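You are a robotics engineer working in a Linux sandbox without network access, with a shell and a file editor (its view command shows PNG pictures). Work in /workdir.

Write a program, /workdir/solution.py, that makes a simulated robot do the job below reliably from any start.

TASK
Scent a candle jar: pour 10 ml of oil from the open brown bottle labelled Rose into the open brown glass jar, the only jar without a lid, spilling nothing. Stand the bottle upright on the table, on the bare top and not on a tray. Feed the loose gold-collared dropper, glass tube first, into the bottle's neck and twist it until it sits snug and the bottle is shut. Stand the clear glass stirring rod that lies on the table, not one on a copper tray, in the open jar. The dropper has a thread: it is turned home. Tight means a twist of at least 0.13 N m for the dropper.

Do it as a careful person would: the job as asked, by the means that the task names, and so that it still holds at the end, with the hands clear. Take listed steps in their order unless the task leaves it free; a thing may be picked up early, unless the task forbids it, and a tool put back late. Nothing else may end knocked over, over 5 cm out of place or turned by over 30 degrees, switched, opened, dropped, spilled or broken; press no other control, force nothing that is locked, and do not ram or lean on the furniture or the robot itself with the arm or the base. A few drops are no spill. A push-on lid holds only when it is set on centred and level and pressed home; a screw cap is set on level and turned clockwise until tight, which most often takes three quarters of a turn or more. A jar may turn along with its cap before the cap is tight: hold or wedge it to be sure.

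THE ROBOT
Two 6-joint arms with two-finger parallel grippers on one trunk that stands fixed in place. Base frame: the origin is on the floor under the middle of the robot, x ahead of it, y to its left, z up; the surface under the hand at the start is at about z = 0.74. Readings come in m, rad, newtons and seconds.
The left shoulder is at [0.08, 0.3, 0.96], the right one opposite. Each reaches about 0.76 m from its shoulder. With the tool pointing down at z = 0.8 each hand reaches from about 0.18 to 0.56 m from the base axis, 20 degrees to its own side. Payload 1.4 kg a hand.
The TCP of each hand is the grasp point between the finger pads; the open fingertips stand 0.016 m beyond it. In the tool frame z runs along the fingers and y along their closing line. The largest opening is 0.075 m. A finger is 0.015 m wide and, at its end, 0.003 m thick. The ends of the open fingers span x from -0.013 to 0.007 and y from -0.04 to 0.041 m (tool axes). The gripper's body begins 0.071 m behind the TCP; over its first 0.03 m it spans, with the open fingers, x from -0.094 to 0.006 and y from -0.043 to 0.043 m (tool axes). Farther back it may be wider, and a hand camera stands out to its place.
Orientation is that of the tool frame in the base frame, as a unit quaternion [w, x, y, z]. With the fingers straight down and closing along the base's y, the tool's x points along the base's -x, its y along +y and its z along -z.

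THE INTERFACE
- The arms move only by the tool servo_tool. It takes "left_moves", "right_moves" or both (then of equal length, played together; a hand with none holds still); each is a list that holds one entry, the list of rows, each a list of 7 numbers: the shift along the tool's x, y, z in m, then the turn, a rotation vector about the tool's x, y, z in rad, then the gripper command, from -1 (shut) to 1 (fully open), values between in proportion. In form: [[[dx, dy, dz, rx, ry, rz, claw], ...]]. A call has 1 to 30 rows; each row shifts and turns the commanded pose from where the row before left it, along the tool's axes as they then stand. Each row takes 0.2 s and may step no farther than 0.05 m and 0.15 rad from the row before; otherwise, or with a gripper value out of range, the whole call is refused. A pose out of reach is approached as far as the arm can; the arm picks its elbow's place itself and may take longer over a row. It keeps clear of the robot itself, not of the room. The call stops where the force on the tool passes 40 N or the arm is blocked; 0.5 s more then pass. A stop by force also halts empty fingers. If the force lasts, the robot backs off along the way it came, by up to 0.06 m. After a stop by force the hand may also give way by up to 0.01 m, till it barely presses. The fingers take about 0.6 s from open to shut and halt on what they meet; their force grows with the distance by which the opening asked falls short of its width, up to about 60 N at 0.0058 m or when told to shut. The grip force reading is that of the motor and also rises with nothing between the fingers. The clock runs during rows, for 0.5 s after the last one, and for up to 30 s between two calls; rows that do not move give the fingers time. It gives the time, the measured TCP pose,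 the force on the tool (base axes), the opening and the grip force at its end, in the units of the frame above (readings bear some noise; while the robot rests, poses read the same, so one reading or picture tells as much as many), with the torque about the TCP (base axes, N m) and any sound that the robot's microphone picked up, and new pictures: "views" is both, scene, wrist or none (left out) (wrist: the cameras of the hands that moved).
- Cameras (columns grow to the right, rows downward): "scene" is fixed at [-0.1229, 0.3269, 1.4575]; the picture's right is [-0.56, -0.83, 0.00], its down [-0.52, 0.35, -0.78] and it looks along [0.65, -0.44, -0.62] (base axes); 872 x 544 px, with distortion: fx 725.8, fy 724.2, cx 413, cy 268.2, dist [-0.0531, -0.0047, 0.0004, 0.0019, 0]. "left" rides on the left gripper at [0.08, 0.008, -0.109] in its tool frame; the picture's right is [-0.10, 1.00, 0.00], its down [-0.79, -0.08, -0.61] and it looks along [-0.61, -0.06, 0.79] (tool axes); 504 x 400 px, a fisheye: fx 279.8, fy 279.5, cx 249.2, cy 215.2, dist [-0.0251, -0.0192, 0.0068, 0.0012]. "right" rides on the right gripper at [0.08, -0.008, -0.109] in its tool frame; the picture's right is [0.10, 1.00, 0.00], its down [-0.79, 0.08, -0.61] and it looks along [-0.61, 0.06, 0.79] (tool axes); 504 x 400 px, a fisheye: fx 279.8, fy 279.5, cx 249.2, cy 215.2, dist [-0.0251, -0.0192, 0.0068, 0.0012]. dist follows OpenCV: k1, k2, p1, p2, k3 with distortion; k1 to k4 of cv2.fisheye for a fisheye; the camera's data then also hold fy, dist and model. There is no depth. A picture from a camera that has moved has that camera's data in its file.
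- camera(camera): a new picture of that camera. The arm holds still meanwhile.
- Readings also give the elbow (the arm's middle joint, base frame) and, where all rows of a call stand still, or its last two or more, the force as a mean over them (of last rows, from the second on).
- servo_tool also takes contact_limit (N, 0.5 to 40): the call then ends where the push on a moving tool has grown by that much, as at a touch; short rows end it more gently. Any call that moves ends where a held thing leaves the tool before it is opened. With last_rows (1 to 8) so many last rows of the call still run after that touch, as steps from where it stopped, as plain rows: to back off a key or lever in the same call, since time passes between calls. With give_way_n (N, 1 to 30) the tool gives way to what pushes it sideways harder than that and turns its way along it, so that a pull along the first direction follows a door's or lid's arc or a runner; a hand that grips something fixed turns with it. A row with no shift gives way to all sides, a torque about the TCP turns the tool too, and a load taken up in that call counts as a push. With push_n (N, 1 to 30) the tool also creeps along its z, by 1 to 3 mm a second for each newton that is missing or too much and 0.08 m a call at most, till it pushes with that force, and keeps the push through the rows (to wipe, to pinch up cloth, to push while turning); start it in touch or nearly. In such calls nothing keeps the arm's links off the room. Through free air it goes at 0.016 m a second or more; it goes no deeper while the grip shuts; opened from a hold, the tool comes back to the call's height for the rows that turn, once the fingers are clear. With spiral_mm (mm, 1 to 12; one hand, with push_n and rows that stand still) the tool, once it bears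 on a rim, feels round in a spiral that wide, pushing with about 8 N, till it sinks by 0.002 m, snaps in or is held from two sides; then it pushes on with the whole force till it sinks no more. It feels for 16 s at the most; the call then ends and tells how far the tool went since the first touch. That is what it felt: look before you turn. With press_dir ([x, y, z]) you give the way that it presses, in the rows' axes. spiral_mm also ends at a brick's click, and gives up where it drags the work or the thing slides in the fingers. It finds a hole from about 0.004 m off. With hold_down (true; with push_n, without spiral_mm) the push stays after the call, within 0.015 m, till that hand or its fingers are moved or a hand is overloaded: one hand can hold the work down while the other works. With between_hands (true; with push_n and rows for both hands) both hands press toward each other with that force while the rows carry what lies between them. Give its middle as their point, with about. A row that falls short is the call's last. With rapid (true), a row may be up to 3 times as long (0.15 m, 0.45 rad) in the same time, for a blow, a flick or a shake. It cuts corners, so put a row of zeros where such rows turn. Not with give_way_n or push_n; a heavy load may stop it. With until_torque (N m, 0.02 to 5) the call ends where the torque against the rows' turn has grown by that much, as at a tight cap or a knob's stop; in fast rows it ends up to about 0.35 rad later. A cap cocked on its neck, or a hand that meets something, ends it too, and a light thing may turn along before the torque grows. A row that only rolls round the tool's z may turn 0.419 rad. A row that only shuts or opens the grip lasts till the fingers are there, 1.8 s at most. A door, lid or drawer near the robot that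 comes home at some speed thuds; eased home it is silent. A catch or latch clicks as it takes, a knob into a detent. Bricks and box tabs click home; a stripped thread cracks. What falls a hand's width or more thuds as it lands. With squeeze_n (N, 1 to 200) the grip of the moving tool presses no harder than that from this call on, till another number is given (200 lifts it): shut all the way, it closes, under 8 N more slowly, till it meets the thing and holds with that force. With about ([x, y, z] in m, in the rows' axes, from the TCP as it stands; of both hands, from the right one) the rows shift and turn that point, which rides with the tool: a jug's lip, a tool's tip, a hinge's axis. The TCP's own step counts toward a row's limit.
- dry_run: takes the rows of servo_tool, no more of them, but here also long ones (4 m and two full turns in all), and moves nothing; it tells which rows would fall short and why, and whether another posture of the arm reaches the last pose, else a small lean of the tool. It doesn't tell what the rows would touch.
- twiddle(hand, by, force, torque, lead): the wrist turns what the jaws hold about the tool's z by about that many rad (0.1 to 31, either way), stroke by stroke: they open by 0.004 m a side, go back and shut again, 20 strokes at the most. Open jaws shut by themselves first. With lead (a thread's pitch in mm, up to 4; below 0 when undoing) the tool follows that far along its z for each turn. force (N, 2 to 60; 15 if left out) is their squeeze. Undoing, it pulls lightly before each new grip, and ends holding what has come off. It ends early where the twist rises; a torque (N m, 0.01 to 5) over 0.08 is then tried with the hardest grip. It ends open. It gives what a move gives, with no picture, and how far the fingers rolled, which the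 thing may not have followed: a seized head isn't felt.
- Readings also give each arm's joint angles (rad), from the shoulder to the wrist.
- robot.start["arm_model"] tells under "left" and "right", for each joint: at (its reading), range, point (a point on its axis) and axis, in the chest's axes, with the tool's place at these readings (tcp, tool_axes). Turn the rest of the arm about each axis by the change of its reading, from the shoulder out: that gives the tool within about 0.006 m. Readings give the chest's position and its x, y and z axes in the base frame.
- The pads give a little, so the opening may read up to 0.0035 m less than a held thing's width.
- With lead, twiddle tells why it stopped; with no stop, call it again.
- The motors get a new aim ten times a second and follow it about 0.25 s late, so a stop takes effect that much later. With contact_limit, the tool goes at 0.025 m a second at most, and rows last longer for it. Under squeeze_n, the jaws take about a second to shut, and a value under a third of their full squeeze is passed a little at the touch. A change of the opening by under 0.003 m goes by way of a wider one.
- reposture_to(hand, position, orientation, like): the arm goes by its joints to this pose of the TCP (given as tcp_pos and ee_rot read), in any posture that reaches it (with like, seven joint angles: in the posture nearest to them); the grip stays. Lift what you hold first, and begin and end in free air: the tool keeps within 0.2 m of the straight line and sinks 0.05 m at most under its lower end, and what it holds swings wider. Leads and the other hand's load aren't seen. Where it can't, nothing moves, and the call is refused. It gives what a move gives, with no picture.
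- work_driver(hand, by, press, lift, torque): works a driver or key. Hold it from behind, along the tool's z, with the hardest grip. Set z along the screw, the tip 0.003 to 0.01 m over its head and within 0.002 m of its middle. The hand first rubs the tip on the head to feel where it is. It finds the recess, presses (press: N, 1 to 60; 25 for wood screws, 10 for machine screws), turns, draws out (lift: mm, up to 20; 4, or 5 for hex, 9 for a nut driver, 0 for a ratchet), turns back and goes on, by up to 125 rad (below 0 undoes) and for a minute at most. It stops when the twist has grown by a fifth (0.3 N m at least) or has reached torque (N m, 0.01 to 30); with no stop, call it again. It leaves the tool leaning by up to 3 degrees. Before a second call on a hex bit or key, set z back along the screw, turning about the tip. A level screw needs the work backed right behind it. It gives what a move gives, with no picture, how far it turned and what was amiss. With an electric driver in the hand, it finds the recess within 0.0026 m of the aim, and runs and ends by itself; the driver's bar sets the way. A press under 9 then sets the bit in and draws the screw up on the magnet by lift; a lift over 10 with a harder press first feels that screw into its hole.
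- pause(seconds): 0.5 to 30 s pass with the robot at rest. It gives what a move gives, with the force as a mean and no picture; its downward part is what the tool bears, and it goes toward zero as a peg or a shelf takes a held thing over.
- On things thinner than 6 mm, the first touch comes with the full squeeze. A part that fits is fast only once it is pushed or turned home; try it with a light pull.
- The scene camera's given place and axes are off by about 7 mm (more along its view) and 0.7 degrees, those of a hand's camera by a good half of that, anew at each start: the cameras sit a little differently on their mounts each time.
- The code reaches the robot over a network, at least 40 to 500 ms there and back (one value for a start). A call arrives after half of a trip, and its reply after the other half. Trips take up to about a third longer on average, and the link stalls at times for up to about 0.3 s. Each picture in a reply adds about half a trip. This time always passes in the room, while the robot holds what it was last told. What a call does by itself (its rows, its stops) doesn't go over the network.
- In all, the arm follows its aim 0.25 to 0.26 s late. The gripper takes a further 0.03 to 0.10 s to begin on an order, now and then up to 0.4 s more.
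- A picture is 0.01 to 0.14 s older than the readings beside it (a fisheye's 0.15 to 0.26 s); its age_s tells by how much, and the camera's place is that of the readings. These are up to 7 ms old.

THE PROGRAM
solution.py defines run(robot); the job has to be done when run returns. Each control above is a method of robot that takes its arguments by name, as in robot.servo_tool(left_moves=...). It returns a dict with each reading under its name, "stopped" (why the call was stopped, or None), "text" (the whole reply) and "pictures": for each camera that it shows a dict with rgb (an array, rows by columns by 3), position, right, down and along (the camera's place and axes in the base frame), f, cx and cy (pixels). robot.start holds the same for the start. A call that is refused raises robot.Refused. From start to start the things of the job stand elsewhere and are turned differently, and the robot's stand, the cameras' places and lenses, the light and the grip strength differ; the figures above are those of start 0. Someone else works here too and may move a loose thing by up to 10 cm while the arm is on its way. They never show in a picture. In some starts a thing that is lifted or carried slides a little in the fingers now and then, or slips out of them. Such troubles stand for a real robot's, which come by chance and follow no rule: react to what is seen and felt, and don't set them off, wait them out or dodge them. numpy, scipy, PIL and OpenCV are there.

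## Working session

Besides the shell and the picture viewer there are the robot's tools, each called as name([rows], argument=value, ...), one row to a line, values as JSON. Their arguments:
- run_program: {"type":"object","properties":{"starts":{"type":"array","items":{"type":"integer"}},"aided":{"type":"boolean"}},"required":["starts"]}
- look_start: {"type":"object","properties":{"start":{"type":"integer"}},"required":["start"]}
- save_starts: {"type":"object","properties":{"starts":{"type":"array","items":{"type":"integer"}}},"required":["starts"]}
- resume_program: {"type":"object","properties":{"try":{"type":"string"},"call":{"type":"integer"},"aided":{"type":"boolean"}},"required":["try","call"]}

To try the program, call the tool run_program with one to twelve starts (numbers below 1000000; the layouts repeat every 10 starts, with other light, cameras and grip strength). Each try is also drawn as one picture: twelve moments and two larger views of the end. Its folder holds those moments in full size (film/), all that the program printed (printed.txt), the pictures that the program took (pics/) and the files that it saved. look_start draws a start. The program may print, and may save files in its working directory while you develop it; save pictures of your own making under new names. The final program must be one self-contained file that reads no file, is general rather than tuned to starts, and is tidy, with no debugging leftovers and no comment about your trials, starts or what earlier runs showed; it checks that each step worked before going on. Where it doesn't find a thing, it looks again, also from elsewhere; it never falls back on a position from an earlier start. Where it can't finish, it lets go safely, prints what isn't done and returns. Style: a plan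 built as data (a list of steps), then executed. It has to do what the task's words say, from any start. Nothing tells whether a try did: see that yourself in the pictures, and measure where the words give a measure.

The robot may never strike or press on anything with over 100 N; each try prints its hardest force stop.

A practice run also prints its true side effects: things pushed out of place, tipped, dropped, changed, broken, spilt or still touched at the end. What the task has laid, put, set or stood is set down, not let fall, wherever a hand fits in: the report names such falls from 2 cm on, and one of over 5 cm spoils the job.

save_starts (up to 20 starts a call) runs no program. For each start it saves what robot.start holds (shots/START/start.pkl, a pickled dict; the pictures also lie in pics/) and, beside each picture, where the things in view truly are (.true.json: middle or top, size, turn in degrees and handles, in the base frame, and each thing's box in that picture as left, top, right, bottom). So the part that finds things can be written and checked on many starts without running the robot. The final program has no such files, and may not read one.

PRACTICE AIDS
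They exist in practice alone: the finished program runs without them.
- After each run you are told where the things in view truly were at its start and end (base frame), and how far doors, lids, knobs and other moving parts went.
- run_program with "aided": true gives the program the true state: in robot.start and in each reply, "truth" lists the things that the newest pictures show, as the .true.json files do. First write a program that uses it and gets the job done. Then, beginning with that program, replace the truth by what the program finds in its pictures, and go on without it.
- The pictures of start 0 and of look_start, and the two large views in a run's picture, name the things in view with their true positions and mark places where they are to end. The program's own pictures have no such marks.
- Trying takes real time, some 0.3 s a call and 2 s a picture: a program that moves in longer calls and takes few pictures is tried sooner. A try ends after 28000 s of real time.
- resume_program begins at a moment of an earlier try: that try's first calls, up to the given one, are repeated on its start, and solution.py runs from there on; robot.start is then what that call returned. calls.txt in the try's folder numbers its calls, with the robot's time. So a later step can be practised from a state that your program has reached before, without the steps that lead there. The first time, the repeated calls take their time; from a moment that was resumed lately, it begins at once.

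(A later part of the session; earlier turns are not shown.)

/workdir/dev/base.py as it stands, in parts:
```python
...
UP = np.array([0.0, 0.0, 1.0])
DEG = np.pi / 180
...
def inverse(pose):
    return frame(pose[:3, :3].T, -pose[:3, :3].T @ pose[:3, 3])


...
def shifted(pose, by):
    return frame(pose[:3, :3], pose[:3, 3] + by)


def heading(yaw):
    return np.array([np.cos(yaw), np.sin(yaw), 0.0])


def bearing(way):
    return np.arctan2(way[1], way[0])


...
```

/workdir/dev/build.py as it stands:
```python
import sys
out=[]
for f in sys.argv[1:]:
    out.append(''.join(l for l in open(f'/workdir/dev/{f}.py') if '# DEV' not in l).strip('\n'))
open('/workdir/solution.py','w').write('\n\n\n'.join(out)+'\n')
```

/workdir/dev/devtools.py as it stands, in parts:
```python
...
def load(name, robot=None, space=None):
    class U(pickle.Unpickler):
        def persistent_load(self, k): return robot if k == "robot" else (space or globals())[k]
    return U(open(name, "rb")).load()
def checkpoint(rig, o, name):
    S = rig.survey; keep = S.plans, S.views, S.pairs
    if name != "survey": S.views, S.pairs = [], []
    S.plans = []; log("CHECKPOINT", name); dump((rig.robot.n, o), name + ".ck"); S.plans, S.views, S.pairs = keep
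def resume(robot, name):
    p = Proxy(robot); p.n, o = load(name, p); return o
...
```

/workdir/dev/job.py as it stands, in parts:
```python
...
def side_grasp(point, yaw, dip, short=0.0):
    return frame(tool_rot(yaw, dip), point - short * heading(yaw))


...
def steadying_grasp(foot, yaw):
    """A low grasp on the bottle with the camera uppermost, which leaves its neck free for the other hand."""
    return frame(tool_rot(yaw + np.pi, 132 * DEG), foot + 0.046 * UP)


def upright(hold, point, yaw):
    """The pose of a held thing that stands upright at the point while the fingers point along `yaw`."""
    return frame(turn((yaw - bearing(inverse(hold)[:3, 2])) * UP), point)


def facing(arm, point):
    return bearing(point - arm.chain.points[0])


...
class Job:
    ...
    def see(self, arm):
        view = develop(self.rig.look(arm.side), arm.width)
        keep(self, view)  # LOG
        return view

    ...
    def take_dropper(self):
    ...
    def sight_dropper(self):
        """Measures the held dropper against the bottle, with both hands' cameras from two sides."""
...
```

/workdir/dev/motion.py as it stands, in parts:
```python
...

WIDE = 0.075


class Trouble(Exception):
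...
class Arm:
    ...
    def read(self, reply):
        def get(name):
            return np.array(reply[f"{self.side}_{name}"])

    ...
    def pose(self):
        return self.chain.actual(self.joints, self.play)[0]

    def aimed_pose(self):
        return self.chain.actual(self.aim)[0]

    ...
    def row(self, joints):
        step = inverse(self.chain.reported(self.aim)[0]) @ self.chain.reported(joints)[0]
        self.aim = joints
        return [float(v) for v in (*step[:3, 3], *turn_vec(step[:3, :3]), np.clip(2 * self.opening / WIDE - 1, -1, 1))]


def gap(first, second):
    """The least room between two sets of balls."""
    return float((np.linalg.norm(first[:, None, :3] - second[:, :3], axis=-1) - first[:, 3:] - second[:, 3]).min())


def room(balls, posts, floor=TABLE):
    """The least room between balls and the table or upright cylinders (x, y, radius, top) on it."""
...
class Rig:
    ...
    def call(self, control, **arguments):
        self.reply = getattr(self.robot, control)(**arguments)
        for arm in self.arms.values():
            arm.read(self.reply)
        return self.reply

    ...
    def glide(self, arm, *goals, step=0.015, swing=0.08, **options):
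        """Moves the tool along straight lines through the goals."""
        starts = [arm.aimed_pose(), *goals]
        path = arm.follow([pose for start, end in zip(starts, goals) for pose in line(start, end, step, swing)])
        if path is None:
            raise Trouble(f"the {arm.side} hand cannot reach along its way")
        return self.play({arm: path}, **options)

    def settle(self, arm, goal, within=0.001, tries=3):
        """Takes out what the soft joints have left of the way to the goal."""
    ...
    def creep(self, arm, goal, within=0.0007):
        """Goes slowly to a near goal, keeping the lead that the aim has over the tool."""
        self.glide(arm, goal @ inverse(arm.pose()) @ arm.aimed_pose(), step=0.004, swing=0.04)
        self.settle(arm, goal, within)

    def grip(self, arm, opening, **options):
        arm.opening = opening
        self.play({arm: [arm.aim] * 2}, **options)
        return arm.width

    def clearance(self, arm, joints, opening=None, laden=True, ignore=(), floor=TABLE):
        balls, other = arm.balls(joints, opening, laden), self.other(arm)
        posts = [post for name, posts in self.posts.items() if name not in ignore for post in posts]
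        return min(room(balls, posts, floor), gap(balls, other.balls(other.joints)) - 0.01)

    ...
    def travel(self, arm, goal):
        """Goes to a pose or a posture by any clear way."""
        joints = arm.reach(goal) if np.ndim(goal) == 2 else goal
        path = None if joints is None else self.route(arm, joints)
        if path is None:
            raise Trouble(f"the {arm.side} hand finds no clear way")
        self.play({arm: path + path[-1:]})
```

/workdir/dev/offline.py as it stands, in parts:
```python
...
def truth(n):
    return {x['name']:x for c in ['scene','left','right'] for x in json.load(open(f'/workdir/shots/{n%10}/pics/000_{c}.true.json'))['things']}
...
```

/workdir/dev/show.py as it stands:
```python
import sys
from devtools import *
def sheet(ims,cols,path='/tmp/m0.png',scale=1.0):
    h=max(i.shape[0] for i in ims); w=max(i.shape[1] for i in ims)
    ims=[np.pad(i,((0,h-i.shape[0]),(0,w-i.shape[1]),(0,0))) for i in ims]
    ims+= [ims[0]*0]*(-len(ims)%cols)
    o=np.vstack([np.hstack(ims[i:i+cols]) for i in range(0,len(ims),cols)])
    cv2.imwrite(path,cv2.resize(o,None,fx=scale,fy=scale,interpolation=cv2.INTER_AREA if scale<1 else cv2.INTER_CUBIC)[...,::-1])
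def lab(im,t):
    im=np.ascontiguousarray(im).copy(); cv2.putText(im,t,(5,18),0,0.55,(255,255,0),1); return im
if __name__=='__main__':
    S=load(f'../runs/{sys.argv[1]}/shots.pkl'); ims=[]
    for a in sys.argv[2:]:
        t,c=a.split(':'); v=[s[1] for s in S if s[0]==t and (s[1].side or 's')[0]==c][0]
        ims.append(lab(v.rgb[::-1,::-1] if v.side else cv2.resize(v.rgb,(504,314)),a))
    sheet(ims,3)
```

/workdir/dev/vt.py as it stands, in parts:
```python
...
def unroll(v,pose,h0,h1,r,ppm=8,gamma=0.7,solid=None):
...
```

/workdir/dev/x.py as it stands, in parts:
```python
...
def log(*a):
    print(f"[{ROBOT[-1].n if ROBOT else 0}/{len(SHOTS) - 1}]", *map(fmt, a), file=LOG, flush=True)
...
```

```bash
cd /workdir; ls runs runs/013_start3 runs/013_start3/film; cat runs/013_start3/log.txt | cut -c1-220 | tail -60; cat dev/offline.py; cat dev/e8.py
```

```text
runs:
002_start0
003_start3
003_start4
003_start8
004_start3
005_start3
006_start0
006_start1
006_start14
006_start2
006_start3
006_start5
006_start6
006_start8
007_start0
008_start0
009_start0
010_start0
011_start3
012_start3
013_start3

runs/013_start3:
calls.txt
feed.ck
film
film.png
log.txt
moves.pkl
pics
pour.ck
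printed.txt
shots.pkl
solution.py
stand_bottle.ck
survey.ck
take_bottle.ck
take_dropper.ck

runs/013_start3/film:
00_0s.png
01_20s.png
02_32s.png
03_52s.png
04_74s.png
05_90s.png
06_115s.png
07_132s.png
08_159s.png
09_186s.png
10_216s.png
11_247s.png
[20/-1] (([ 0.2  -0.02  0.77]  body) ([ 0.16 -0.02  0.77]  body) ([ 0.22 -0.02  0.77]  body) ([ 0.28 -0.02  0.77]  body) ([ 0.24 -0.02  0.77]  body))
[25/-1] (([ 0.19 -0.02  0.85]  body) ([ 0.16 -0.02  0.85]  body) ([ 0.2  -0.02  0.85]  body) ([ 0.31 -0.02  0.85]  body) ([ 0.26 -0.02  0.85]  body))
[30/-1] (ok ok ok ([ 0.13 -0.02  0.92]  body) ok)
[50/-1] locate jar [0.608 0.061 0.742] [-0.  0.  1.] 0.6492 0.8222
[50/-1] locate bottle [0.528 0.046 0.742] [-0.  0.  1.] 0.6058 0.7122
[50/-1] locate dropper [0.391 0.021 0.75 ] [-1.    -0.021 -0.003] 1 0.8709
[50/-1] locate rod [ 0.717 -0.022  0.746] [ 0.995  0.079 -0.068] 0.3968 0.4496
[50/-1] CHECKPOINT survey
[54/1] locate jar [0.608 0.061 0.742] [0. 0. 1.] 0.7035 0.7484
[54/1] locate bottle [0.528 0.046 0.742] [-0. -0.  1.] 0.6332 0.6484
[54/1] choose grasp the bottle 0.7197 -0.5236
[56/2] confirm bottle [ 2.8 -2.1 -0.4] 0.7823
[61/3] confirm bottle [-1.6  1.5  0.4] 0.8134
[62/3] picked bottle 0.0306 [39.2 -0.3 22.8]
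[64/4] regard bottle 0.8889 [ 0.527 -0.649 -0.329] [ 1.072  0.062 -1.483]
[64/4] CHECKPOINT take_bottle
[64/4] choose tip the bottle over the jar 1 (-0.9348 -0.8727)
[69/5] regard bottle 0.9055 [ 0.854  0.582 -1.338] [-0.846 -0.412  1.16 ]
[70/6] confirm jar [ 0.552 -0.316 -0.539] 0.8046
[75/6] tilt 91.62 92.11
[80/7] regard bottle 0.873 [ 0.028  0.05  -0.104] [-0.104 -0.037  0.147]
[81/8] confirm jar [ 0.6 -3.7  1. ] 0.7797
[86/8] tilt 93.21 93.58
[91/9] regard bottle 0.8976 [ 0.019 -0.019 -0.149] [-0.154  0.004  0.22 ]
[92/10] confirm jar [-1.251  0.453 -0.485] 0.8363
[92/10] CHECKPOINT pour
[92/10] choose stand the bottle on the bare table 0.7228 [0.37 0.12 0.74]
[94/11] regard bottle 0.9762 [ 0.057 -0.116  0.106] [ 0.139  0.124 -0.199]
[104/12] confirm bottle [ 1.7 -1.4 -0.3] 0.9524
[104/12] CHECKPOINT stand_bottle
[109/14] locate dropper [0.393 0.022 0.75 ] [-0.999  0.001 -0.055] 1 0.8654
[109/14] choose grasp the dropper 0.71 (0 -1)
[111/15] confirm dropper [ 0.017  1.246 -0.063] 0.8782
[116/16] confirm dropper [ 0.384  0.717 -0.105] 0.8354
[117/16] picked dropper 0.0202 [-1.7 -0.   4.9]
[119/17] regard dropper 0.7232 [-0.4  0.3  2.5] [ 0.001 -0.113 -0.165]
[119/17] choose turn the dropper round 0.8198 [[-0.5    0.865 -0.055] [ 0.32   0.01   0.75 ]]
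[133/19] locate dropper [0.317 0.007 0.751] [-0.513  0.858 -0.016] 0.9596 0.9221
[135/20] confirm dropper [-1.181  0.148 -0.034] 0.8182
[140/21] confirm dropper [-0.301  0.73  -0.031] 0.9221
[141/21] picked dropper 0.0191 [0.  0.  7.7]
[143/22] regard dropper 0.8509 [1.101 0.127 0.966] [-0.019 -0.516  0.054]
[143/22] CHECKPOINT take_dropper
[152/24]    off [-0.8 -1.9 -0.9] 0.8628
[152/24]    off [-0.321  0.398  0.633] 0.8628
[152/24] regard dropper 0.7481 [ 2.2 -0.1 -3.1] [-1.9  0.6  4.2]
[152/24] sight [ -1.1  -6.5 104.6] [1.6 4.2] true [ -1.  -7. 103.] 5
[158/26]    off [-0.618 -1.337 -0.22 ] 0.9343
[158/26]    off [-0.128  0.259  0.767] 0.9343
[158/26] regard dropper 0.7396 [-1.326 -0.001 -0.751] [-0.096  0.069  0.247]
[158/26] sight [  0.7  -0.7 103. ] [-0.015 -0.062] true [  1.  -1. 101.] 0
[172/28]    off [-0.9 -2.4 -0.2] 0.949
[172/28]    off [-0.44   0.421  0.374] 0.949
[172/28] regard dropper 0.3509 [ 1.362 -0.14   0.075] [  6.   -0.5 -11.5]
[172/28] sight [ 2.1  3.  47.7] [ -5.3 -11.7] true [ 1. -2. 47.] 1
[178/30]    off [-0.8 -1.7  0.3] 0.7804
[178/30]    off [-0.977  1.362  1.367] 0.7804
[178/30] regard dropper 0.3547 [-2.2  1.1  0.7] [-2.7  1.4  4.3]
[178/30] sight [ 1.3  4.8 35.7] [1.2 5.5] true [ 1.  2. 35.] 14
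[178/30] CHECKPOINT feed
from show import *
from calib import *
import glob,json,os,types
def pics(run):
    for f in sorted(glob.glob(f'/workdir/runs/{run}/pics/*.json')):
        p=json.load(open(f)); p['rgb']=cv2.imread(f[:-4]+'png')[...,::-1].copy(); k,c=os.path.basename(f)[:-5].split('_'); yield int(k),c,p
def truth(n):
    return {x['name']:x for c in ['scene','left','right'] for x in json.load(open(f'/workdir/shots/{n%10}/pics/000_{c}.true.json'))['things']}
if __name__=='__main__':
  for run in sys.argv[1:]:
    n=int(run.split('start')[1]); st=pickle.load(open(f'/workdir/shots/{n}/start.pkl','rb'))
    rig=Rig(types.SimpleNamespace(start=st)); S=rig.survey
    for k,c,p in sorted(pics(run),key=lambda t:(t[0],t[1]!='scene')):
        v=rig.view(p,c)
        if v.side:
            a=rig.arms[c]; v.play=np.clip(a.joints-v.joints,-Chain.BACKLASH,Chain.BACKLASH); a.aim=a.joints=v.joints; S.place(v)
        S.add(v)
    t={}
    for p in S.pairs:
        k=''.join(sorted((S.views[i].side or 's')[0] for i in p[:2])); t[k]=t.get(k,0)+1
    np.set_printoptions(precision=2)
    print(run,t,S.tied('left'),S.tied('right'),'prior',np.array([np.sum(((c.errors-c.USUAL)/c.SPREAD)**2) for c in S.chains.values()]),end=' ')
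    for a in rig.arms.values():
        o=rig.other(a); o.joints=o.chain.rest
        q=a.chain.solve(frame(tool_rot(a.sign*-60*DEG,44*DEG),[0.54,-0.13*a.sign,0.92]),a.chain.rest)
        print(a.side,'margin %.2f'%a.chain.margin(q),'clear %.3f'%(rig.clearance(a,q) if q is not None else 9),end=' ')
    print()
    dump(S.views,f'/tmp/{run}.views')
import re
def main(robot):
    J = resume(robot, "/workdir/runs/011_start3/stand_bottle.ck"); rig, L, R = J.rig, J.left, J.right
    c = J.poses["bottle"][:3, 3]; D = []
    def dry(a, poses):
        out, p = [], a.chain.reported(a.aim)[0]; Q = []
        for P in poses:
            q = a.chain.solve(P, Q[-1] if Q else a.chain.rest)
            if a.chain.margin(q) < 0.02: break
            Q.append(q); P = a.chain.reported(q)[0]; s = inverse(p) @ P; p = P
            out.append([float(v) for v in (*s[:3, 3], *turn_vec(s[:3, :3]), -0.1)])
        t = rig.robot.dry_run(**{a.side + "_moves": [out]})["text"]; m = re.search(r"row (\d+): ([^;]*)", t)
        if not m: return "ok%d" % len(Q)
        k = int(m[1]) - 1; D.append((m[2], Q[k], L.joints))
        A, B = L.balls(L.joints), R.balls(Q[k], 0.033); G = np.linalg.norm(A[:, None, :3] - B[:, :3], axis=-1) - A[:, 3:] - B[:, 3]
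        return k, m[2][-5:], round(1000 * G.min()) if "other" in m[2] else round((B[:24, 0] - B[:24, 3]).min(), 3)
    R.opening = 0.033
    rig.travel(R, side_grasp(c + 0.12 * UP, 80 * DEG, 25 * DEG, 0.07))
    for hd, hh, hb in [(35, 0.04, 0.0), (30, 0.04, 0.004), (26, 0.046, 0.005)]:
        rig.glide(L, side_grasp(c + hh * UP, -100 * DEG, hd * DEG, hb))
        for td in (15, 20, 26):
            log(hd, td, [dry(R, [side_grasp(c + 0.085 * UP, (80 + s * 4 * k) * DEG, td * DEG, 0.005) for k in range(25)]) for s in (-1, 1)])
    rig.glide(L, side_grasp(c + 0.06 * UP, -100 * DEG, 35 * DEG, 0.06))
    L.opening = 0.033
    rig.travel(L, side_grasp(np.array([0.36, 0.1, 0.86]), 0, 80 * DEG))
    rig.travel(R, side_grasp(np.array([0.375, -0.02, 0.94]), 90 * DEG, 22 * DEG)); R.opening = WIDE; rig.grip(R, WIDE)
    for yaw in (0, -90, 90):
        rig.glide(L, side_grasp(np.array([0.375, 0.14, 0.87]) - 0.02 * heading(yaw * DEG), yaw * DEG, 90 * DEG)) if yaw < 90 else rig.glide(L, side_grasp(np.array([0.36, 0.14, 0.87]), 0, 90 * DEG), side_grasp(np.array([0.36, 0.14, 0.87]), 60 * DEG, 90 * DEG))
        J.see(R); mark("hand")
    J.park(L)
    for y in (0.05, -0.1, -0.2):
        for yaw, dip, z in ((0, 90, 0.76), (-60, 90, 0.76), (40, 110, 0.76), (40, 110, 0.9), (10, 20, 0.83), (10, 68, 0.9)):
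            log(y, yaw, dip, z, dry(R, [side_grasp(np.array([0.4 - 0.01 * k, y, z]), yaw * DEG, dip * DEG) for k in range(28)]))
    dump(D, "dry.pkl")
```

View /workdir/start0/pics/000_scene.png

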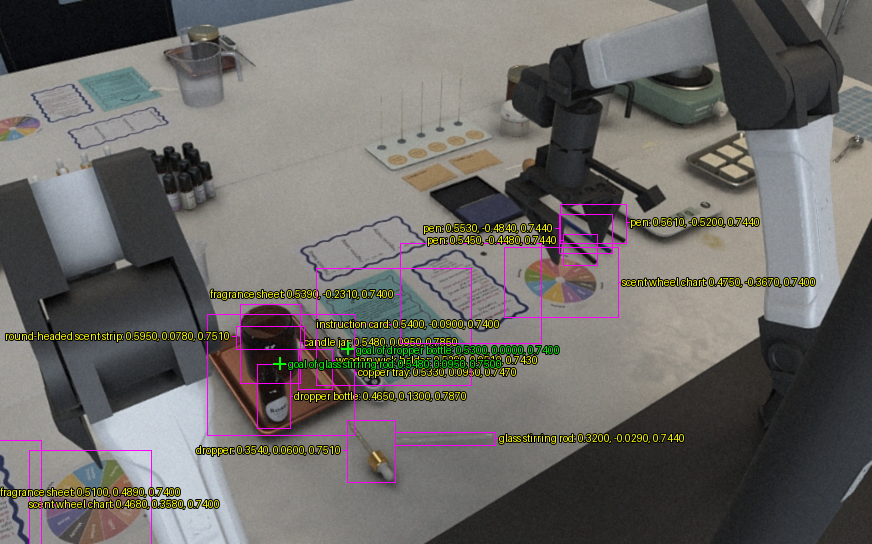

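```bash
cd /workdir/dev; python3 - <<'E'
import re
s=open('motion.py').read()
s=s.replace("WIDE = 0.075\n","WIDE = 0.075\nTRUNK = (-9.83, 0.0, 10.0, 0.865)\n")
s=s.replace("return min(room(balls, posts, floor), gap(","return min(room(balls, [TRUNK, *posts], floor), gap(")
open('motion.py','w').write(s)
E
cat > e9.py <<'E'
def T(J, cam="left"):
    J.see(J.rig.arms[cam]); t = J.rig.robot.truth
    d, b = t["dropper"], t["dropper bottle"]
    return "TRUE", 1000 * (np.array(d["centre"]) - b["centre"]) + [0, 0, 66], d.get("tilt"), d.get("yaw_deg", d.get("turn")), "B", 1000 * np.array(b["centre"]), b.get("tilt"), b.get("yaw_deg", b.get("turn"))
def main(robot):
    J = resume(robot, "/workdir/runs/013_start3/take_dropper.ck"); rig, L, R = J.rig, J.left, J.right
    foot = J.poses["bottle"][:3, 3]; yaw = facing(R, foot) + 10 * DEG
    def over(height, yaw=yaw): return upright(R.hold, J.poses["bottle"][:3, 3] + height * UP, yaw) @ inverse(R.hold)
    def at(): return 1000 * ((R.pose() @ R.hold)[:3, 3] - J.poses["bottle"][:3, 3])
    rig.glide(R, shifted(R.aimed_pose(), 0.1 * UP)); rig.travel(R, over(0.19))
    L.opening = WIDE; rig.travel(L, side_grasp(foot + 0.125 * UP, yaw - 100 * DEG, 45 * DEG, 0.115))
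    for h in (0.172, 0.168):
        rig.creep(R, over(h)); J.sight_dropper()
    log(rig.robot.truth["dropper"], rig.robot.truth["dropper bottle"])
    for h in (0.166, 0.155, 0.135, 0.115, 0.104):
        rig.creep(R, over(h))
    log(at(), R.force, *T(J)); checkpoint(rig, J, "above")
    for k in range(11):
        rig.glide(R, shifted(R.aimed_pose(), -0.0025 * UP))
        log(k, at(), 1000 * (R.aimed_pose() - R.pose())[:3, 3], R.force, *T(J))
    checkpoint(rig, J, "seated"); J.see(R)
E
python3 build.py base survey motion vision job devtools x e9; sed -n 140,146p ../runs/013_start3/calls.txt | cut -c1-150
```

```text
140 205.0 s camera
141 206.3 s servo_tool
142 208.5 s servo_tool
143 208.6 s camera
144 210.8 s servo_tool
145 215.7 s servo_tool
146 219.5 s servo_tool
```

resume_program(try="013_start3", call=143, aided=true)

```text
start 3: the program ran to its end; ended at 256 s after 58 calls; force stops 0; side effects: drop rose/cap is still touched; picture: runs/014_start3/film.png
truly, at the start (base frame, m): dropper bottle middle [0.518, 0.032, 0.787], turned -64.0 degrees; candle jar middle [0.598, 0.045, 0.785], turned -50.0 degrees; white table top [0.58, -0.05, 0.74], turned -90.0 degrees; glass stirring rod middle [0.402, -0.117, 0.744], turned 79.0 degrees; scent wheel chart middle [0.518, 0.308, 0.74], its own corners [[0.581, 0.371, 0.74], [0.455, 0.371, 0.74], [0.455, 0.245, 0.74], [0.581, 0.245, 0.74]], 100% lying open; scent wheel chart middle [0.525, -0.417, 0.74], its own corners [[0.463, -0.353, 0.74], [0.461, -0.479, 0.741], [0.587, -0.481, 0.74], [0.589, -0.355, 0.74]], 100% lying open; fragrance sheet middle [0.589, -0.281, 0.74], its own corners [[0.695, -0.337, 0.74], [0.694, -0.223, 0.74], [0.482, -0.225, 0.74], [0.483, -0.339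, 0.74]], 100% lying open; fragrance sheet middle [0.56, 0.439, 0.74], its own corners [[0.667, 0.384, 0.74], [0.665, 0.498, 0.74], [0.453, 0.495, 0.74], [0.455, 0.381, 0.741]], 100% lying open; instruction card middle [0.59, -0.14, 0.74], turned -91.0 degrees; hold button middle [0.497, -0.054, 0.758], slid to -0.0 (shut 0.0, open 0.001); power button middle [0.487, -0.049, 0.758], slid to -0.0 (shut 0.0, open 0.001); unit button middle [0.497, -0.044, 0.758], slid to -0.0 (shut 0.0, open 0.001); pen middle [0.595, -0.498, 0.744], turned -4.0 degrees; probe thermometer middle [0.582, -0.046, 0.749], turned 2.0 degrees; dropper middle [0.404, 0.01, 0.751], turned -90.0 degrees; pen middle [0.603, -0.534, 0.744], turned 1.0 degrees
truly, at the end (base frame, m): dropper bottle middle [0.368, 0.117, 0.785], turned -79.0 degrees; candle jar middle [0.597, 0.042, 0.785], turned -50.0 degrees; white table top [0.58, -0.05, 0.74], turned -90.0 degrees; glass stirring rod middle [0.402, -0.117, 0.744], turned 79.0 degrees; dropper middle [0.369, 0.119, 0.817], turned 129.0 degrees; power button middle [0.487, -0.049, 0.758], slid to -0.0 (shut 0.0, open 0.001); unit button middle [0.497, -0.044, 0.758], slid to -0.0 (shut 0.0, open 0.001); hold button middle [0.497, -0.054, 0.758], slid to -0.0 (shut 0.0, open 0.001); probe thermometer middle [0.582, -0.046, 0.749], turned 2.0 degrees; copper tray middle [0.583, 0.045, 0.747], turned -89.0 degrees; wooden wick holder middle [0.579, 0.001, 0.743], turned 1.0 degrees; scent wheel chart middle [0.518, 0.308, 0.74], its own corners [[0.581, 0.371, 0.74], [0.455, 0.371, 0.74], [0.455, 0.245, 0.74], [0.581, 0.245, 0.74]], 100% lying open; round-headed scent strip middle [0.644, 0.028, 0.751], turned 43.0 degrees; round-headed scent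 strip middle [0.645, 0.029, 0.75], turned 46.0 degrees; round-headed scent strip middle [0.645, 0.025, 0.75], turned 41.0 degrees; instruction card middle [0.59, -0.14, 0.74], turned -91.0 degrees
truly, parts that move: hold button slides from 0 (shut) to 1 (open) mm: -0 at the start, -0 to -0 on the way, -0 at the end; power button slides from 0 (shut) to 1 (open) mm: -0 at the start, -0 to -0 on the way, -0 at the end; unit button slides from 0 (shut) to 1 (open) mm: -0 at the start, -0 to -0 on the way, -0 at the end
```

```bash
cd /workdir; cat runs/014_start3/log.txt | cut -c1-700; cat runs/014_start3/printed.txt
```

```text
[151/1]    off [-0.7 -1.6 -0.3] 0.9134
[151/1]    off [-0.287  0.392  0.683] 0.9134
[151/1] regard dropper 0.7472 [ 1.5 -0.2 -3.9] [-1.8  0.6  4.2]
[151/1] sight [ -0.6  -6.6 105.4] [1.6 4.3] true [  0.  -7. 104.] 5
[157/3]    off [-0.7 -1.6 -0.3] 0.8824
[157/3]    off [0.014 0.105 0.756] 0.8824
[157/3] regard dropper 0.7547 [-0.483  0.012 -0.535] [-0.104  0.022  0.269]
[157/3] sight [ -0.8  -0.  102.5] [0.114 0.058] true [  0.   0. 101.] 1
[157/3] {'name': 'dropper', 'centre': [0.361, 0.11, 0.886], 'size': [0.021, 0.021, 0.105], 'yaw': 128.0, 'tilt': 1, 'foot_top_z': [0.833, 0.938]} {'name': 'dropper bottle', 'centre': [0.361, 0.11, 0.785], 'size': [0.033, 0.033, 0.09], 'yaw': -79.0, 'tilt': 0, 'foot_top_z': [0.74, 0.829]}
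[178/4] [  0.4   0.7 105.1] [-0.2 -0.1  2.5] TRUE [  0.   0. 104.] 0 None B [361. 110. 785.] 0 None
[178/4] CHECKPOINT above
[180/5] 0 [  0.5   0.8 102.1] [ 3.4 -2.  -3.3] [-0.8 -0.7  1.9] TRUE [  0.   0. 101.] 0 None B [361. 110. 785.] 0 None
[182/6] 1 [ 0.3  0.7 99.3] [ 3.6 -1.9 -3. ] [-0.3 -0.2  2.5] TRUE [ 0.  0. 98.] 1 None B [361. 110. 785.] 0 None
[184/7] 2 [ 1.2  1.4 98.3] [ 2.7 -2.6 -4.4] [-1.2 -0.4  2.5] TRUE [ 1.  1. 97.] 0 None B [361. 110. 785.] 0 None
[186/8] 3 [ 1.8  2.1 98.2] [ 2.1 -3.3 -6.9] [-1.4 -0.6  3.2] TRUE [ 2.  2. 97.] 0 None B [361. 110. 785.] 0 None
[188/9] 4 [ 2.2  2.7 98.2] [ 1.7 -3.9 -9.3] [-1.1 -1.4  3. ] TRUE [ 1.  2. 97.] 1 None B [362. 110. 785.] 0 None
[190/10] 5 [ 3.1  4.  98.5] [  0.8  -5.1 -12.1] [-1.4 -1.3  2.6] TRUE [ 1.  3. 97.] 1 None B [363. 111. 785.] 0 None
[192/11] 6 [ 3.8  4.6 98.6] [  0.1  -5.8 -14.6] [-1.  -1.5  3.9] TRUE [ 1.  2. 97.] 2 None B [364. 112. 785.] 0 None
[194/12] 7 [ 4.6  5.6 97.9] [ -0.6  -6.8 -16.4] [-3.1 -2.5  4.1] TRUE [ 1.  2. 97.] 2 None B [365. 114. 785.] 0 None
[196/13] 8 [ 5.4  6.2 97.8] [ -1.4  -7.3 -18.8] [-3.  -2.   3.8] TRUE [ 1.  3. 97.] 3 None B [366. 114. 785.] 0 None
[198/14] 9 [ 6.2  7.9 97.7] [ -2.3  -9.  -21.2] [-3.8 -2.8  7.5] TRUE [ 1.  2. 98.] 3 None B [367. 116. 785.] 0 None
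[200/15] 10 [ 6.7  8.3 97.6] [ -2.7  -9.4 -23.5] [-2.6 -2.6  5.8] TRUE [ 1.  2. 98.] 4 None B [368. 117. 785.] 0 None
[200/15] CHECKPOINT seated
```

```bash
cd /workdir/dev; cat show.py; cat > a10.py <<'E'
from vt import *
S=load('/workdir/runs/014_start3/shots.pkl',space=globals())
ims=[]
for k in (2,3,4,6,7,15,16):
    v=S[k][1]; e=S[k][3]; h=e['hold']['right']; p=h[2]@h[1]
    ims.append(unroll(v,p,-0.04,0.035,0.022,ppm=6,gamma=0.6))
cv2.imwrite('/tmp/m0.png',np.hstack(ims)[...,::-1])
E
OMP_NUM_THREADS=1 python3 a10.py
```

```text
import sys
from devtools import *
def sheet(ims,cols,path='/tmp/m0.png',scale=1.0):
    h=max(i.shape[0] for i in ims); w=max(i.shape[1] for i in ims)
    ims=[np.pad(i,((0,h-i.shape[0]),(0,w-i.shape[1]),(0,0))) for i in ims]
    ims+= [ims[0]*0]*(-len(ims)%cols)
    o=np.vstack([np.hstack(ims[i:i+cols]) for i in range(0,len(ims),cols)])
    cv2.imwrite(path,cv2.resize(o,None,fx=scale,fy=scale,interpolation=cv2.INTER_AREA if scale<1 else cv2.INTER_CUBIC)[...,::-1])
def lab(im,t):
    im=np.ascontiguousarray(im).copy(); cv2.putText(im,t,(5,18),0,0.55,(255,255,0),1); return im
if __name__=='__main__':
    S=load(f'../runs/{sys.argv[1]}/shots.pkl'); ims=[]
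    for a in sys.argv[2:]:
        t,c=a.split(':'); v=[s[1] for s in S if s[0]==t and (s[1].side or 's')[0]==c][0]
        ims.append(lab(v.rgb[::-1,::-1] if v.side else cv2.resize(v.rgb,(504,314)),a))
    sheet(ims,3)
```

View /tmp/m0.png

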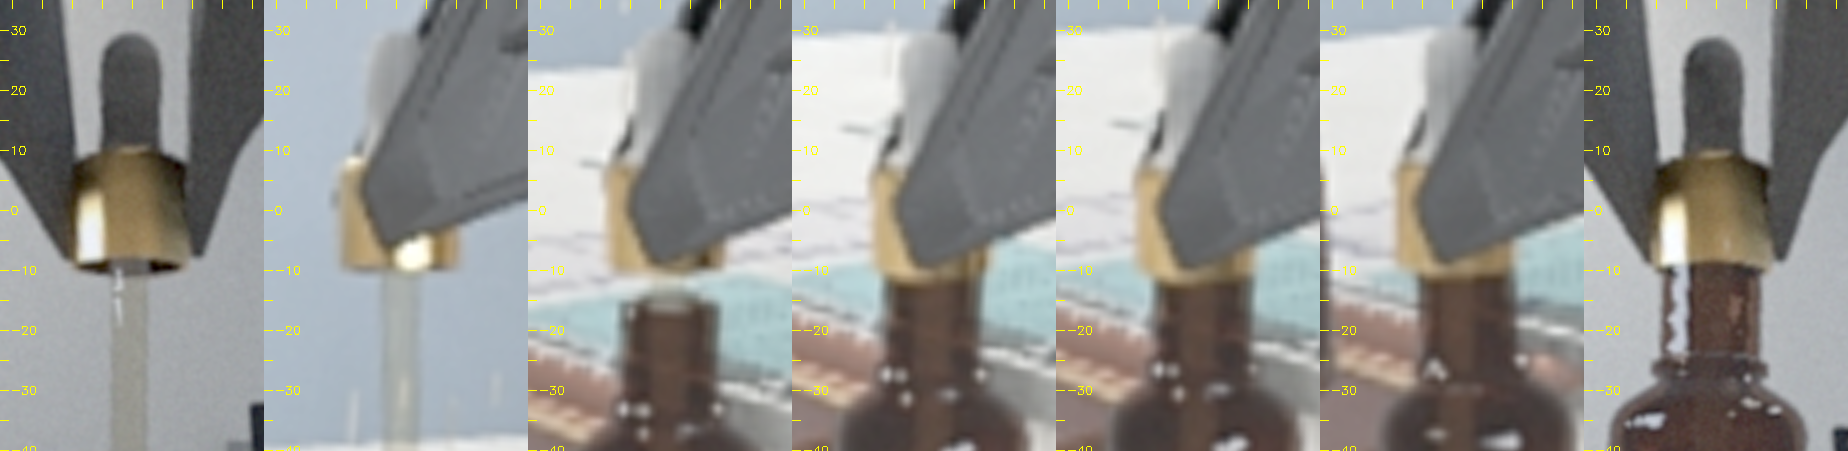

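```bash
cd /workdir/dev; cat > e9.py <<'E'
def T(J, cam="right"):
    J.see(J.rig.arms[cam]); t = J.rig.robot.truth
    d, b = t["dropper"], t["dropper bottle"]
    return "TRUE", 1000 * (np.array(d["centre"]) - b["centre"]) + [0, 0, 66], d.get("tilt"), d.get("yaw"), "B", 1000 * np.array(b["centre"]), b.get("tilt"), b.get("yaw")
def main(robot):
    J = resume(robot, "/workdir/runs/014_start3/above.ck"); rig, L, R = J.rig, J.left, J.right
    foot = J.poses["bottle"][:3, 3]; yaw = facing(R, foot) + 10 * DEG
    def over(height, yaw=yaw): return upright(R.hold, J.poses["bottle"][:3, 3] + height * UP, yaw) @ inverse(R.hold)
    def at(): return 1000 * ((R.pose() @ R.hold)[:3, 3] - J.poses["bottle"][:3, 3])
    g = steadying_grasp(foot, facing(L, foot) - 80 * DEG); L.opening = 0.055
    rig.travel(L, shifted(g, 0.03 * UP - 0.06 * heading(facing(L, foot) - 80 * DEG))); J.see(L)
    rig.glide(L, g, step=0.008); rig.settle(L, g); J.see(L); log(at(), *T(J))
    log(rig.grip(L, 0.0, squeeze_n=200), 1000 * (L.pose() - g)[:3, 3], at(), *T(J)); J.see(L)
    checkpoint(rig, J, "held")
    rig.creep(R, over(0.1)); log(at(), *T(J))
    down = [float(v) for v in R.aimed_pose()[:3, :3].T @ -UP]
    r = rig.call("servo_tool", right_moves=[[R.row(R.aim)] * 3], push_n=5, spiral_mm=3, press_dir=down)
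    log(r["text"][-600:], r["stopped"]); log(at(), R.force, *T(J)); J.see(L)
    checkpoint(rig, J, "seated")
    rig.call("servo_tool", right_moves=[[R.row(R.aim)] * 3]); log(at(), R.force, *T(J))
E
python3 build.py base survey motion vision job devtools x e9
```

```text
(no output)
```

resume_program(try="014_start3", call=178, aided=true)

```text
start 3: the program ran to its end; ended at 277 s after 22 calls; force stops 0; side effects: drop rose is still touched; drop rose/cap is still touched; picture: runs/015_start3/film.png
truly, at the start (base frame, m): dropper bottle middle [0.518, 0.032, 0.787], turned -64.0 degrees; candle jar middle [0.598, 0.045, 0.785], turned -50.0 degrees; white table top [0.58, -0.05, 0.74], turned -90.0 degrees; glass stirring rod middle [0.402, -0.117, 0.744], turned 79.0 degrees; scent wheel chart middle [0.518, 0.308, 0.74], its own corners [[0.581, 0.371, 0.74], [0.455, 0.371, 0.74], [0.455, 0.245, 0.74], [0.581, 0.245, 0.74]], 100% lying open; scent wheel chart middle [0.525, -0.417, 0.74], its own corners [[0.463, -0.353, 0.74], [0.461, -0.479, 0.741], [0.587, -0.481, 0.74], [0.589, -0.355, 0.74]], 100% lying open; fragrance sheet middle [0.589, -0.281, 0.74], its own corners [[0.695, -0.337, 0.74], [0.694, -0.223, 0.74], [0.482, -0.225, 0.74], [0.483, -0.339, 0.74]], 100% lying open; fragrance sheet middle [0.56, 0.439, 0.74], its own corners [[0.667, 0.384, 0.74], [0.665, 0.498, 0.74], [0.453, 0.495, 0.74], [0.455, 0.381, 0.741]], 100% lying open; instruction card middle [0.59, -0.14, 0.74], turned -91.0 degrees; hold button middle [0.497, -0.054, 0.758], slid to -0.0 (shut 0.0, open 0.001); power button middle [0.487, -0.049, 0.758], slid to -0.0 (shut 0.0, open 0.001); unit button middle [0.497, -0.044, 0.758],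 slid to -0.0 (shut 0.0, open 0.001); pen middle [0.595, -0.498, 0.744], turned -4.0 degrees; probe thermometer middle [0.582, -0.046, 0.749], turned 2.0 degrees; dropper middle [0.404, 0.01, 0.751], turned -90.0 degrees; pen middle [0.603, -0.534, 0.744], turned 1.0 degrees
truly, at the end (base frame, m): dropper bottle middle [0.362, 0.11, 0.785], turned -78.0 degrees; candle jar middle [0.597, 0.042, 0.785], turned -50.0 degrees; white table top [0.58, -0.05, 0.74], turned -90.0 degrees; glass stirring rod middle [0.402, -0.117, 0.744], turned 79.0 degrees; dropper middle [0.362, 0.11, 0.804], turned 131.0 degrees; power button middle [0.487, -0.049, 0.758], slid to -0.0 (shut 0.0, open 0.001); unit button middle [0.497, -0.044, 0.758], slid to -0.0 (shut 0.0, open 0.001); hold button middle [0.497, -0.054, 0.758], slid to -0.0 (shut 0.0, open 0.001); probe thermometer middle [0.582, -0.046, 0.749], turned 2.0 degrees; copper tray middle [0.583, 0.045, 0.747], turned -89.0 degrees; wooden wick holder middle [0.579, 0.001, 0.743], turned 1.0 degrees; scent wheel chart middle [0.518, 0.308, 0.74], its own corners [[0.581, 0.371, 0.74], [0.455, 0.371, 0.74], [0.455, 0.245, 0.74], [0.581, 0.245, 0.74]], 100% lying open; round-headed scent strip middle [0.644, 0.028, 0.751], turned 43.0 degrees; round-headed scent strip middle [0.645, 0.029, 0.75], turned 46.0 degrees; round-headed scent strip middle [0.645, 0.025, 0.75], turned 41.0 degrees; instruction card middle [0.59, -0.14, 0.74], turned -91.0 degrees
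truly, parts that move: hold button slides from 0 (shut) to 1 (open) mm: -0 at the start, -0 to -0 on the way, -0 at the end; power button slides from 0 (shut) to 1 (open) mm: -0 at the start, -0 to -0 on the way, -0 at the end; unit button slides from 0 (shut) to 1 (open) mm: -0 at the start, -0 to -0 on the way, -0 at the end
   stopped 196 stopped in row 3 (right hand): it sank and bears again, or is held from two sides; the commanded pose is now the measured one
   note 196 ['the right tool went since the first touch: [-0.0009, -0.0026, -0.0123]', 'stopped in row 3 (right hand): it sank and bears again, or is held from two sides; the commanded pose is now the measured one']
```

```bash
cd /workdir; cat runs/015_start3/log.txt | cut -c1-700; cat runs/015_start3/printed.txt
```

```text
[187/2] [  0.5   0.5 104.9] TRUE [  1.   0. 104.] 0 129 B [361. 110. 785.] 0 -79
[189/3] 0.031 [-1.352 -1.377 -0.303] [  0.5   0.5 104.9] TRUE [  1.   0. 103.] 0 129 B [361. 110. 785.] 0 -79
[190/4] CHECKPOINT held
[195/5] [ 0.8 -0.7 98.2] TRUE [ 0. -1. 97.] 1 129 B [361. 110. 785.] 0 -79
[196/5] 
right_mean force: [-2.95, -2.13, 7.21]
right_wrist_torque: [-0.05, 0.12, 0.05]
right_grip_width: 0.0191
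right_gripper_force: 52.1
right_joint angles: [0.826, 0.719, 0.0, 2.208, -0.993, 1.311, -0.145]
right_elbow: [0.192, -0.157, 1.159]
right joints allow a turn about the tool's z of: [2.094, -1.92]
the right tool went since the first touch: [-0.0009, -0.0026, -0.0123]
chest position: [0.0001, -0.0, 0.9597]
chest axes: [[1.0, 0.0, 0.0], [0.0, 1.0, 0.0], [0.0, 0.0, 1.0]]
stopped in row 3 (right hand): it sank and bears again, or is held from two sides; the commanded pose is now the measured one stopped in row 3 (right hand): it sank and bears again, or is held from two sides; the commanded pose is now the measured one
[197/6] [ 1.7  1.1 85.8] [-0.2 -0.2  0. ] TRUE [ 0.  0. 85.] 1 131 B [362. 110. 785.] 1 -78
[198/7] CHECKPOINT seated
[200/8] [ 1.8  1.  85.8] [-0.5 -0.9 -1.1] TRUE [ 0.  0. 85.] 1 131 B [362. 110. 785.] 1 -78
   stopped 196 stopped in row 3 (right hand): it sank and bears again, or is held from two sides; the commanded pose is now the measured one
   note 196 ['the right tool went since the first touch: [-0.0009, -0.0026, -0.0123]', 'stopped in row 3 (right hand): it sank and bears again, or is held from two sides; the commanded pose is now the measured one']
```

```bash
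cd /workdir/dev; cat > e9.py <<'E'
def T(J, cam="right"):
    J.see(J.rig.arms[cam]); t = J.rig.robot.truth
    d, b = t["dropper"], t["dropper bottle"]
    return "TRUE", 1000 * (np.array(d["centre"]) - b["centre"]) + [0, 0, 66], d.get("tilt"), d.get("yaw"), "B", 1000 * np.array(b["centre"]), b.get("tilt"), b.get("yaw")
def main(robot):
    J = resume(robot, "/workdir/runs/015_start3/seated.ck"); rig, L, R = J.rig, J.left, J.right
    R.aim = R.joints
    c = (R.pose() @ R.hold)[:3, 3]
    def over(yaw): return upright(R.hold, c, yaw * DEG) @ inverse(R.hold)
    def at(): return 1000 * ((R.pose() @ R.hold)[:3, 3] - J.poses["bottle"][:3, 3]), bearing(R.pose()[:3, 2]) / DEG
    start = 65
    for stroke in range(6):
        for y in np.arange(start - 20, 24, -20):
            s = rig.glide(R, *[over(v) for v in np.linspace(y + 20, y, 5)[1:]], until_torque=0.15)
            log(stroke, y, *at(), "Tq", R.torque[2], L.torque[2], "F", R.force, "Lyaw", bearing(L.pose()[:3, 2]) / DEG, *T(J), (s or "")[:90])
        checkpoint(rig, J, "stroke%d" % stroke)
        rig.grip(R, 0.033); start = 105
        rig.glide(R, *[over(v) for v in np.linspace(25, start, 13)[1:]], swing=0.12); rig.settle(R, over(start))
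        log("grip", rig.grip(R, 0, squeeze_n=200), *at(), *T(J), rig.clearance(R, R.joints, laden=False, ignore=["bottle"]))
E
python3 build.py base survey motion vision job devtools x e9
```

```text
(no output)
```

resume_program(try="015_start3", call=198, aided=true)

```text
start 3: the program ran to its end; ended at 377 s after 81 calls; force stops 0; side effects: drop rose is still touched; drop rose/cap is still touched; picture: runs/016_start3/film.png
truly, at the start (base frame, m): dropper bottle middle [0.518, 0.032, 0.787], turned -64.0 degrees; candle jar middle [0.598, 0.045, 0.785], turned -50.0 degrees; white table top [0.58, -0.05, 0.74], turned -90.0 degrees; glass stirring rod middle [0.402, -0.117, 0.744], turned 79.0 degrees; scent wheel chart middle [0.518, 0.308, 0.74], its own corners [[0.581, 0.371, 0.74], [0.455, 0.371, 0.74], [0.455, 0.245, 0.74], [0.581, 0.245, 0.74]], 100% lying open; scent wheel chart middle [0.525, -0.417, 0.74], its own corners [[0.463, -0.353, 0.74], [0.461, -0.479, 0.741], [0.587, -0.481, 0.74], [0.589, -0.355, 0.74]], 100% lying open; fragrance sheet middle [0.589, -0.281, 0.74], its own corners [[0.695, -0.337, 0.74], [0.694, -0.223, 0.74], [0.482, -0.225, 0.74], [0.483, -0.339, 0.74]], 100% lying open; fragrance sheet middle [0.56, 0.439, 0.74], its own corners [[0.667, 0.384, 0.74], [0.665, 0.498, 0.74], [0.453, 0.495, 0.74], [0.455, 0.381, 0.741]], 100% lying open; instruction card middle [0.59, -0.14, 0.74], turned -91.0 degrees; hold button middle [0.497, -0.054, 0.758], slid to -0.0 (shut 0.0, open 0.001); power button middle [0.487, -0.049, 0.758], slid to -0.0 (shut 0.0, open 0.001); unit button middle [0.497, -0.044, 0.758], slid to -0.0 (shut 0.0, open 0.001); pen middle [0.595, -0.498, 0.744], turned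 -4.0 degrees; probe thermometer middle [0.582, -0.046, 0.749], turned 2.0 degrees; dropper middle [0.404, 0.01, 0.751], turned -90.0 degrees; pen middle [0.603, -0.534, 0.744], turned 1.0 degrees
truly, at the end (base frame, m): dropper bottle middle [0.361, 0.108, 0.785], turned -78.0 degrees; candle jar middle [0.597, 0.042, 0.785], turned -50.0 degrees; white table top [0.58, -0.05, 0.74], turned -90.0 degrees; glass stirring rod middle [0.402, -0.117, 0.744], turned 79.0 degrees; dropper middle [0.361, 0.108, 0.801], turned 132.0 degrees; power button middle [0.487, -0.049, 0.758], slid to -0.0 (shut 0.0, open 0.001); unit button middle [0.497, -0.044, 0.758], slid to -0.0 (shut 0.0, open 0.001); hold button middle [0.497, -0.054, 0.758], slid to -0.0 (shut 0.0, open 0.001); probe thermometer middle [0.582, -0.046, 0.749], turned 2.0 degrees; copper tray middle [0.583, 0.045, 0.747], turned -89.0 degrees; wooden wick holder middle [0.579, 0.001, 0.743], turned 1.0 degrees; scent wheel chart middle [0.518, 0.308, 0.74], its own corners [[0.581, 0.371, 0.74], [0.455, 0.371, 0.74], [0.455, 0.245, 0.74], [0.581, 0.245, 0.74]], 100% lying open; round-headed scent strip middle [0.644, 0.028, 0.751], turned 43.0 degrees; round-headed scent strip middle [0.645, 0.029, 0.75], turned 46.0 degrees; round-headed scent strip middle [0.645, 0.025, 0.75], turned 41.0 degrees; instruction card middle [0.59, -0.14, 0.74], turned -91.0 degrees
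truly, parts that move: hold button slides from 0 (shut) to 1 (open) mm: -0 at the start, -0 to -0 on the way, -0 at the end; power button slides from 0 (shut) to 1 (open) mm: -0 at the start, -0 to -0 on the way, -0 at the end; unit button slides from 0 (shut) to 1 (open) mm: -0 at the start, -0 to -0 on the way, -0 at the end
   stopped 199 stopped in row 3 (right hand): the torque grew by the amount asked; the commanded pose is now the measured one
   note 199 ['stopped in row 3 (right hand): the torque grew by the amount asked; the commanded pose is now the measured one']
   stopped 266 stopped in row 3 (right hand): the torque grew by the amount asked; the commanded pose is now the measured one
   note 266 ['stopped in row 3 (right hand): the torque grew by the amount asked; the commanded pose is now the measured one']
   stopped 268 stopped in row 3 (right hand): the torque grew by the amount asked; the commanded pose is now the measured one
   note 268 ['stopped in row 3 (right hand): the torque grew by the amount asked; the commanded pose is now the measured one']
   stopped 270 stopped in row 3 (right hand): the torque grew by the amount asked; the commanded pose is now the measured one
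   note 270 ['stopped in row 3 (right hand): the torque grew by the amount asked; the commanded pose is now the measured one']
   stopped 272 stopped in row 3 (right hand): the torque grew by the amount asked; the commanded pose is now the measured one
   note 272 ['stopped in row 3 (right hand): the torque grew by the amount asked; the commanded pose is now the measured one']
```

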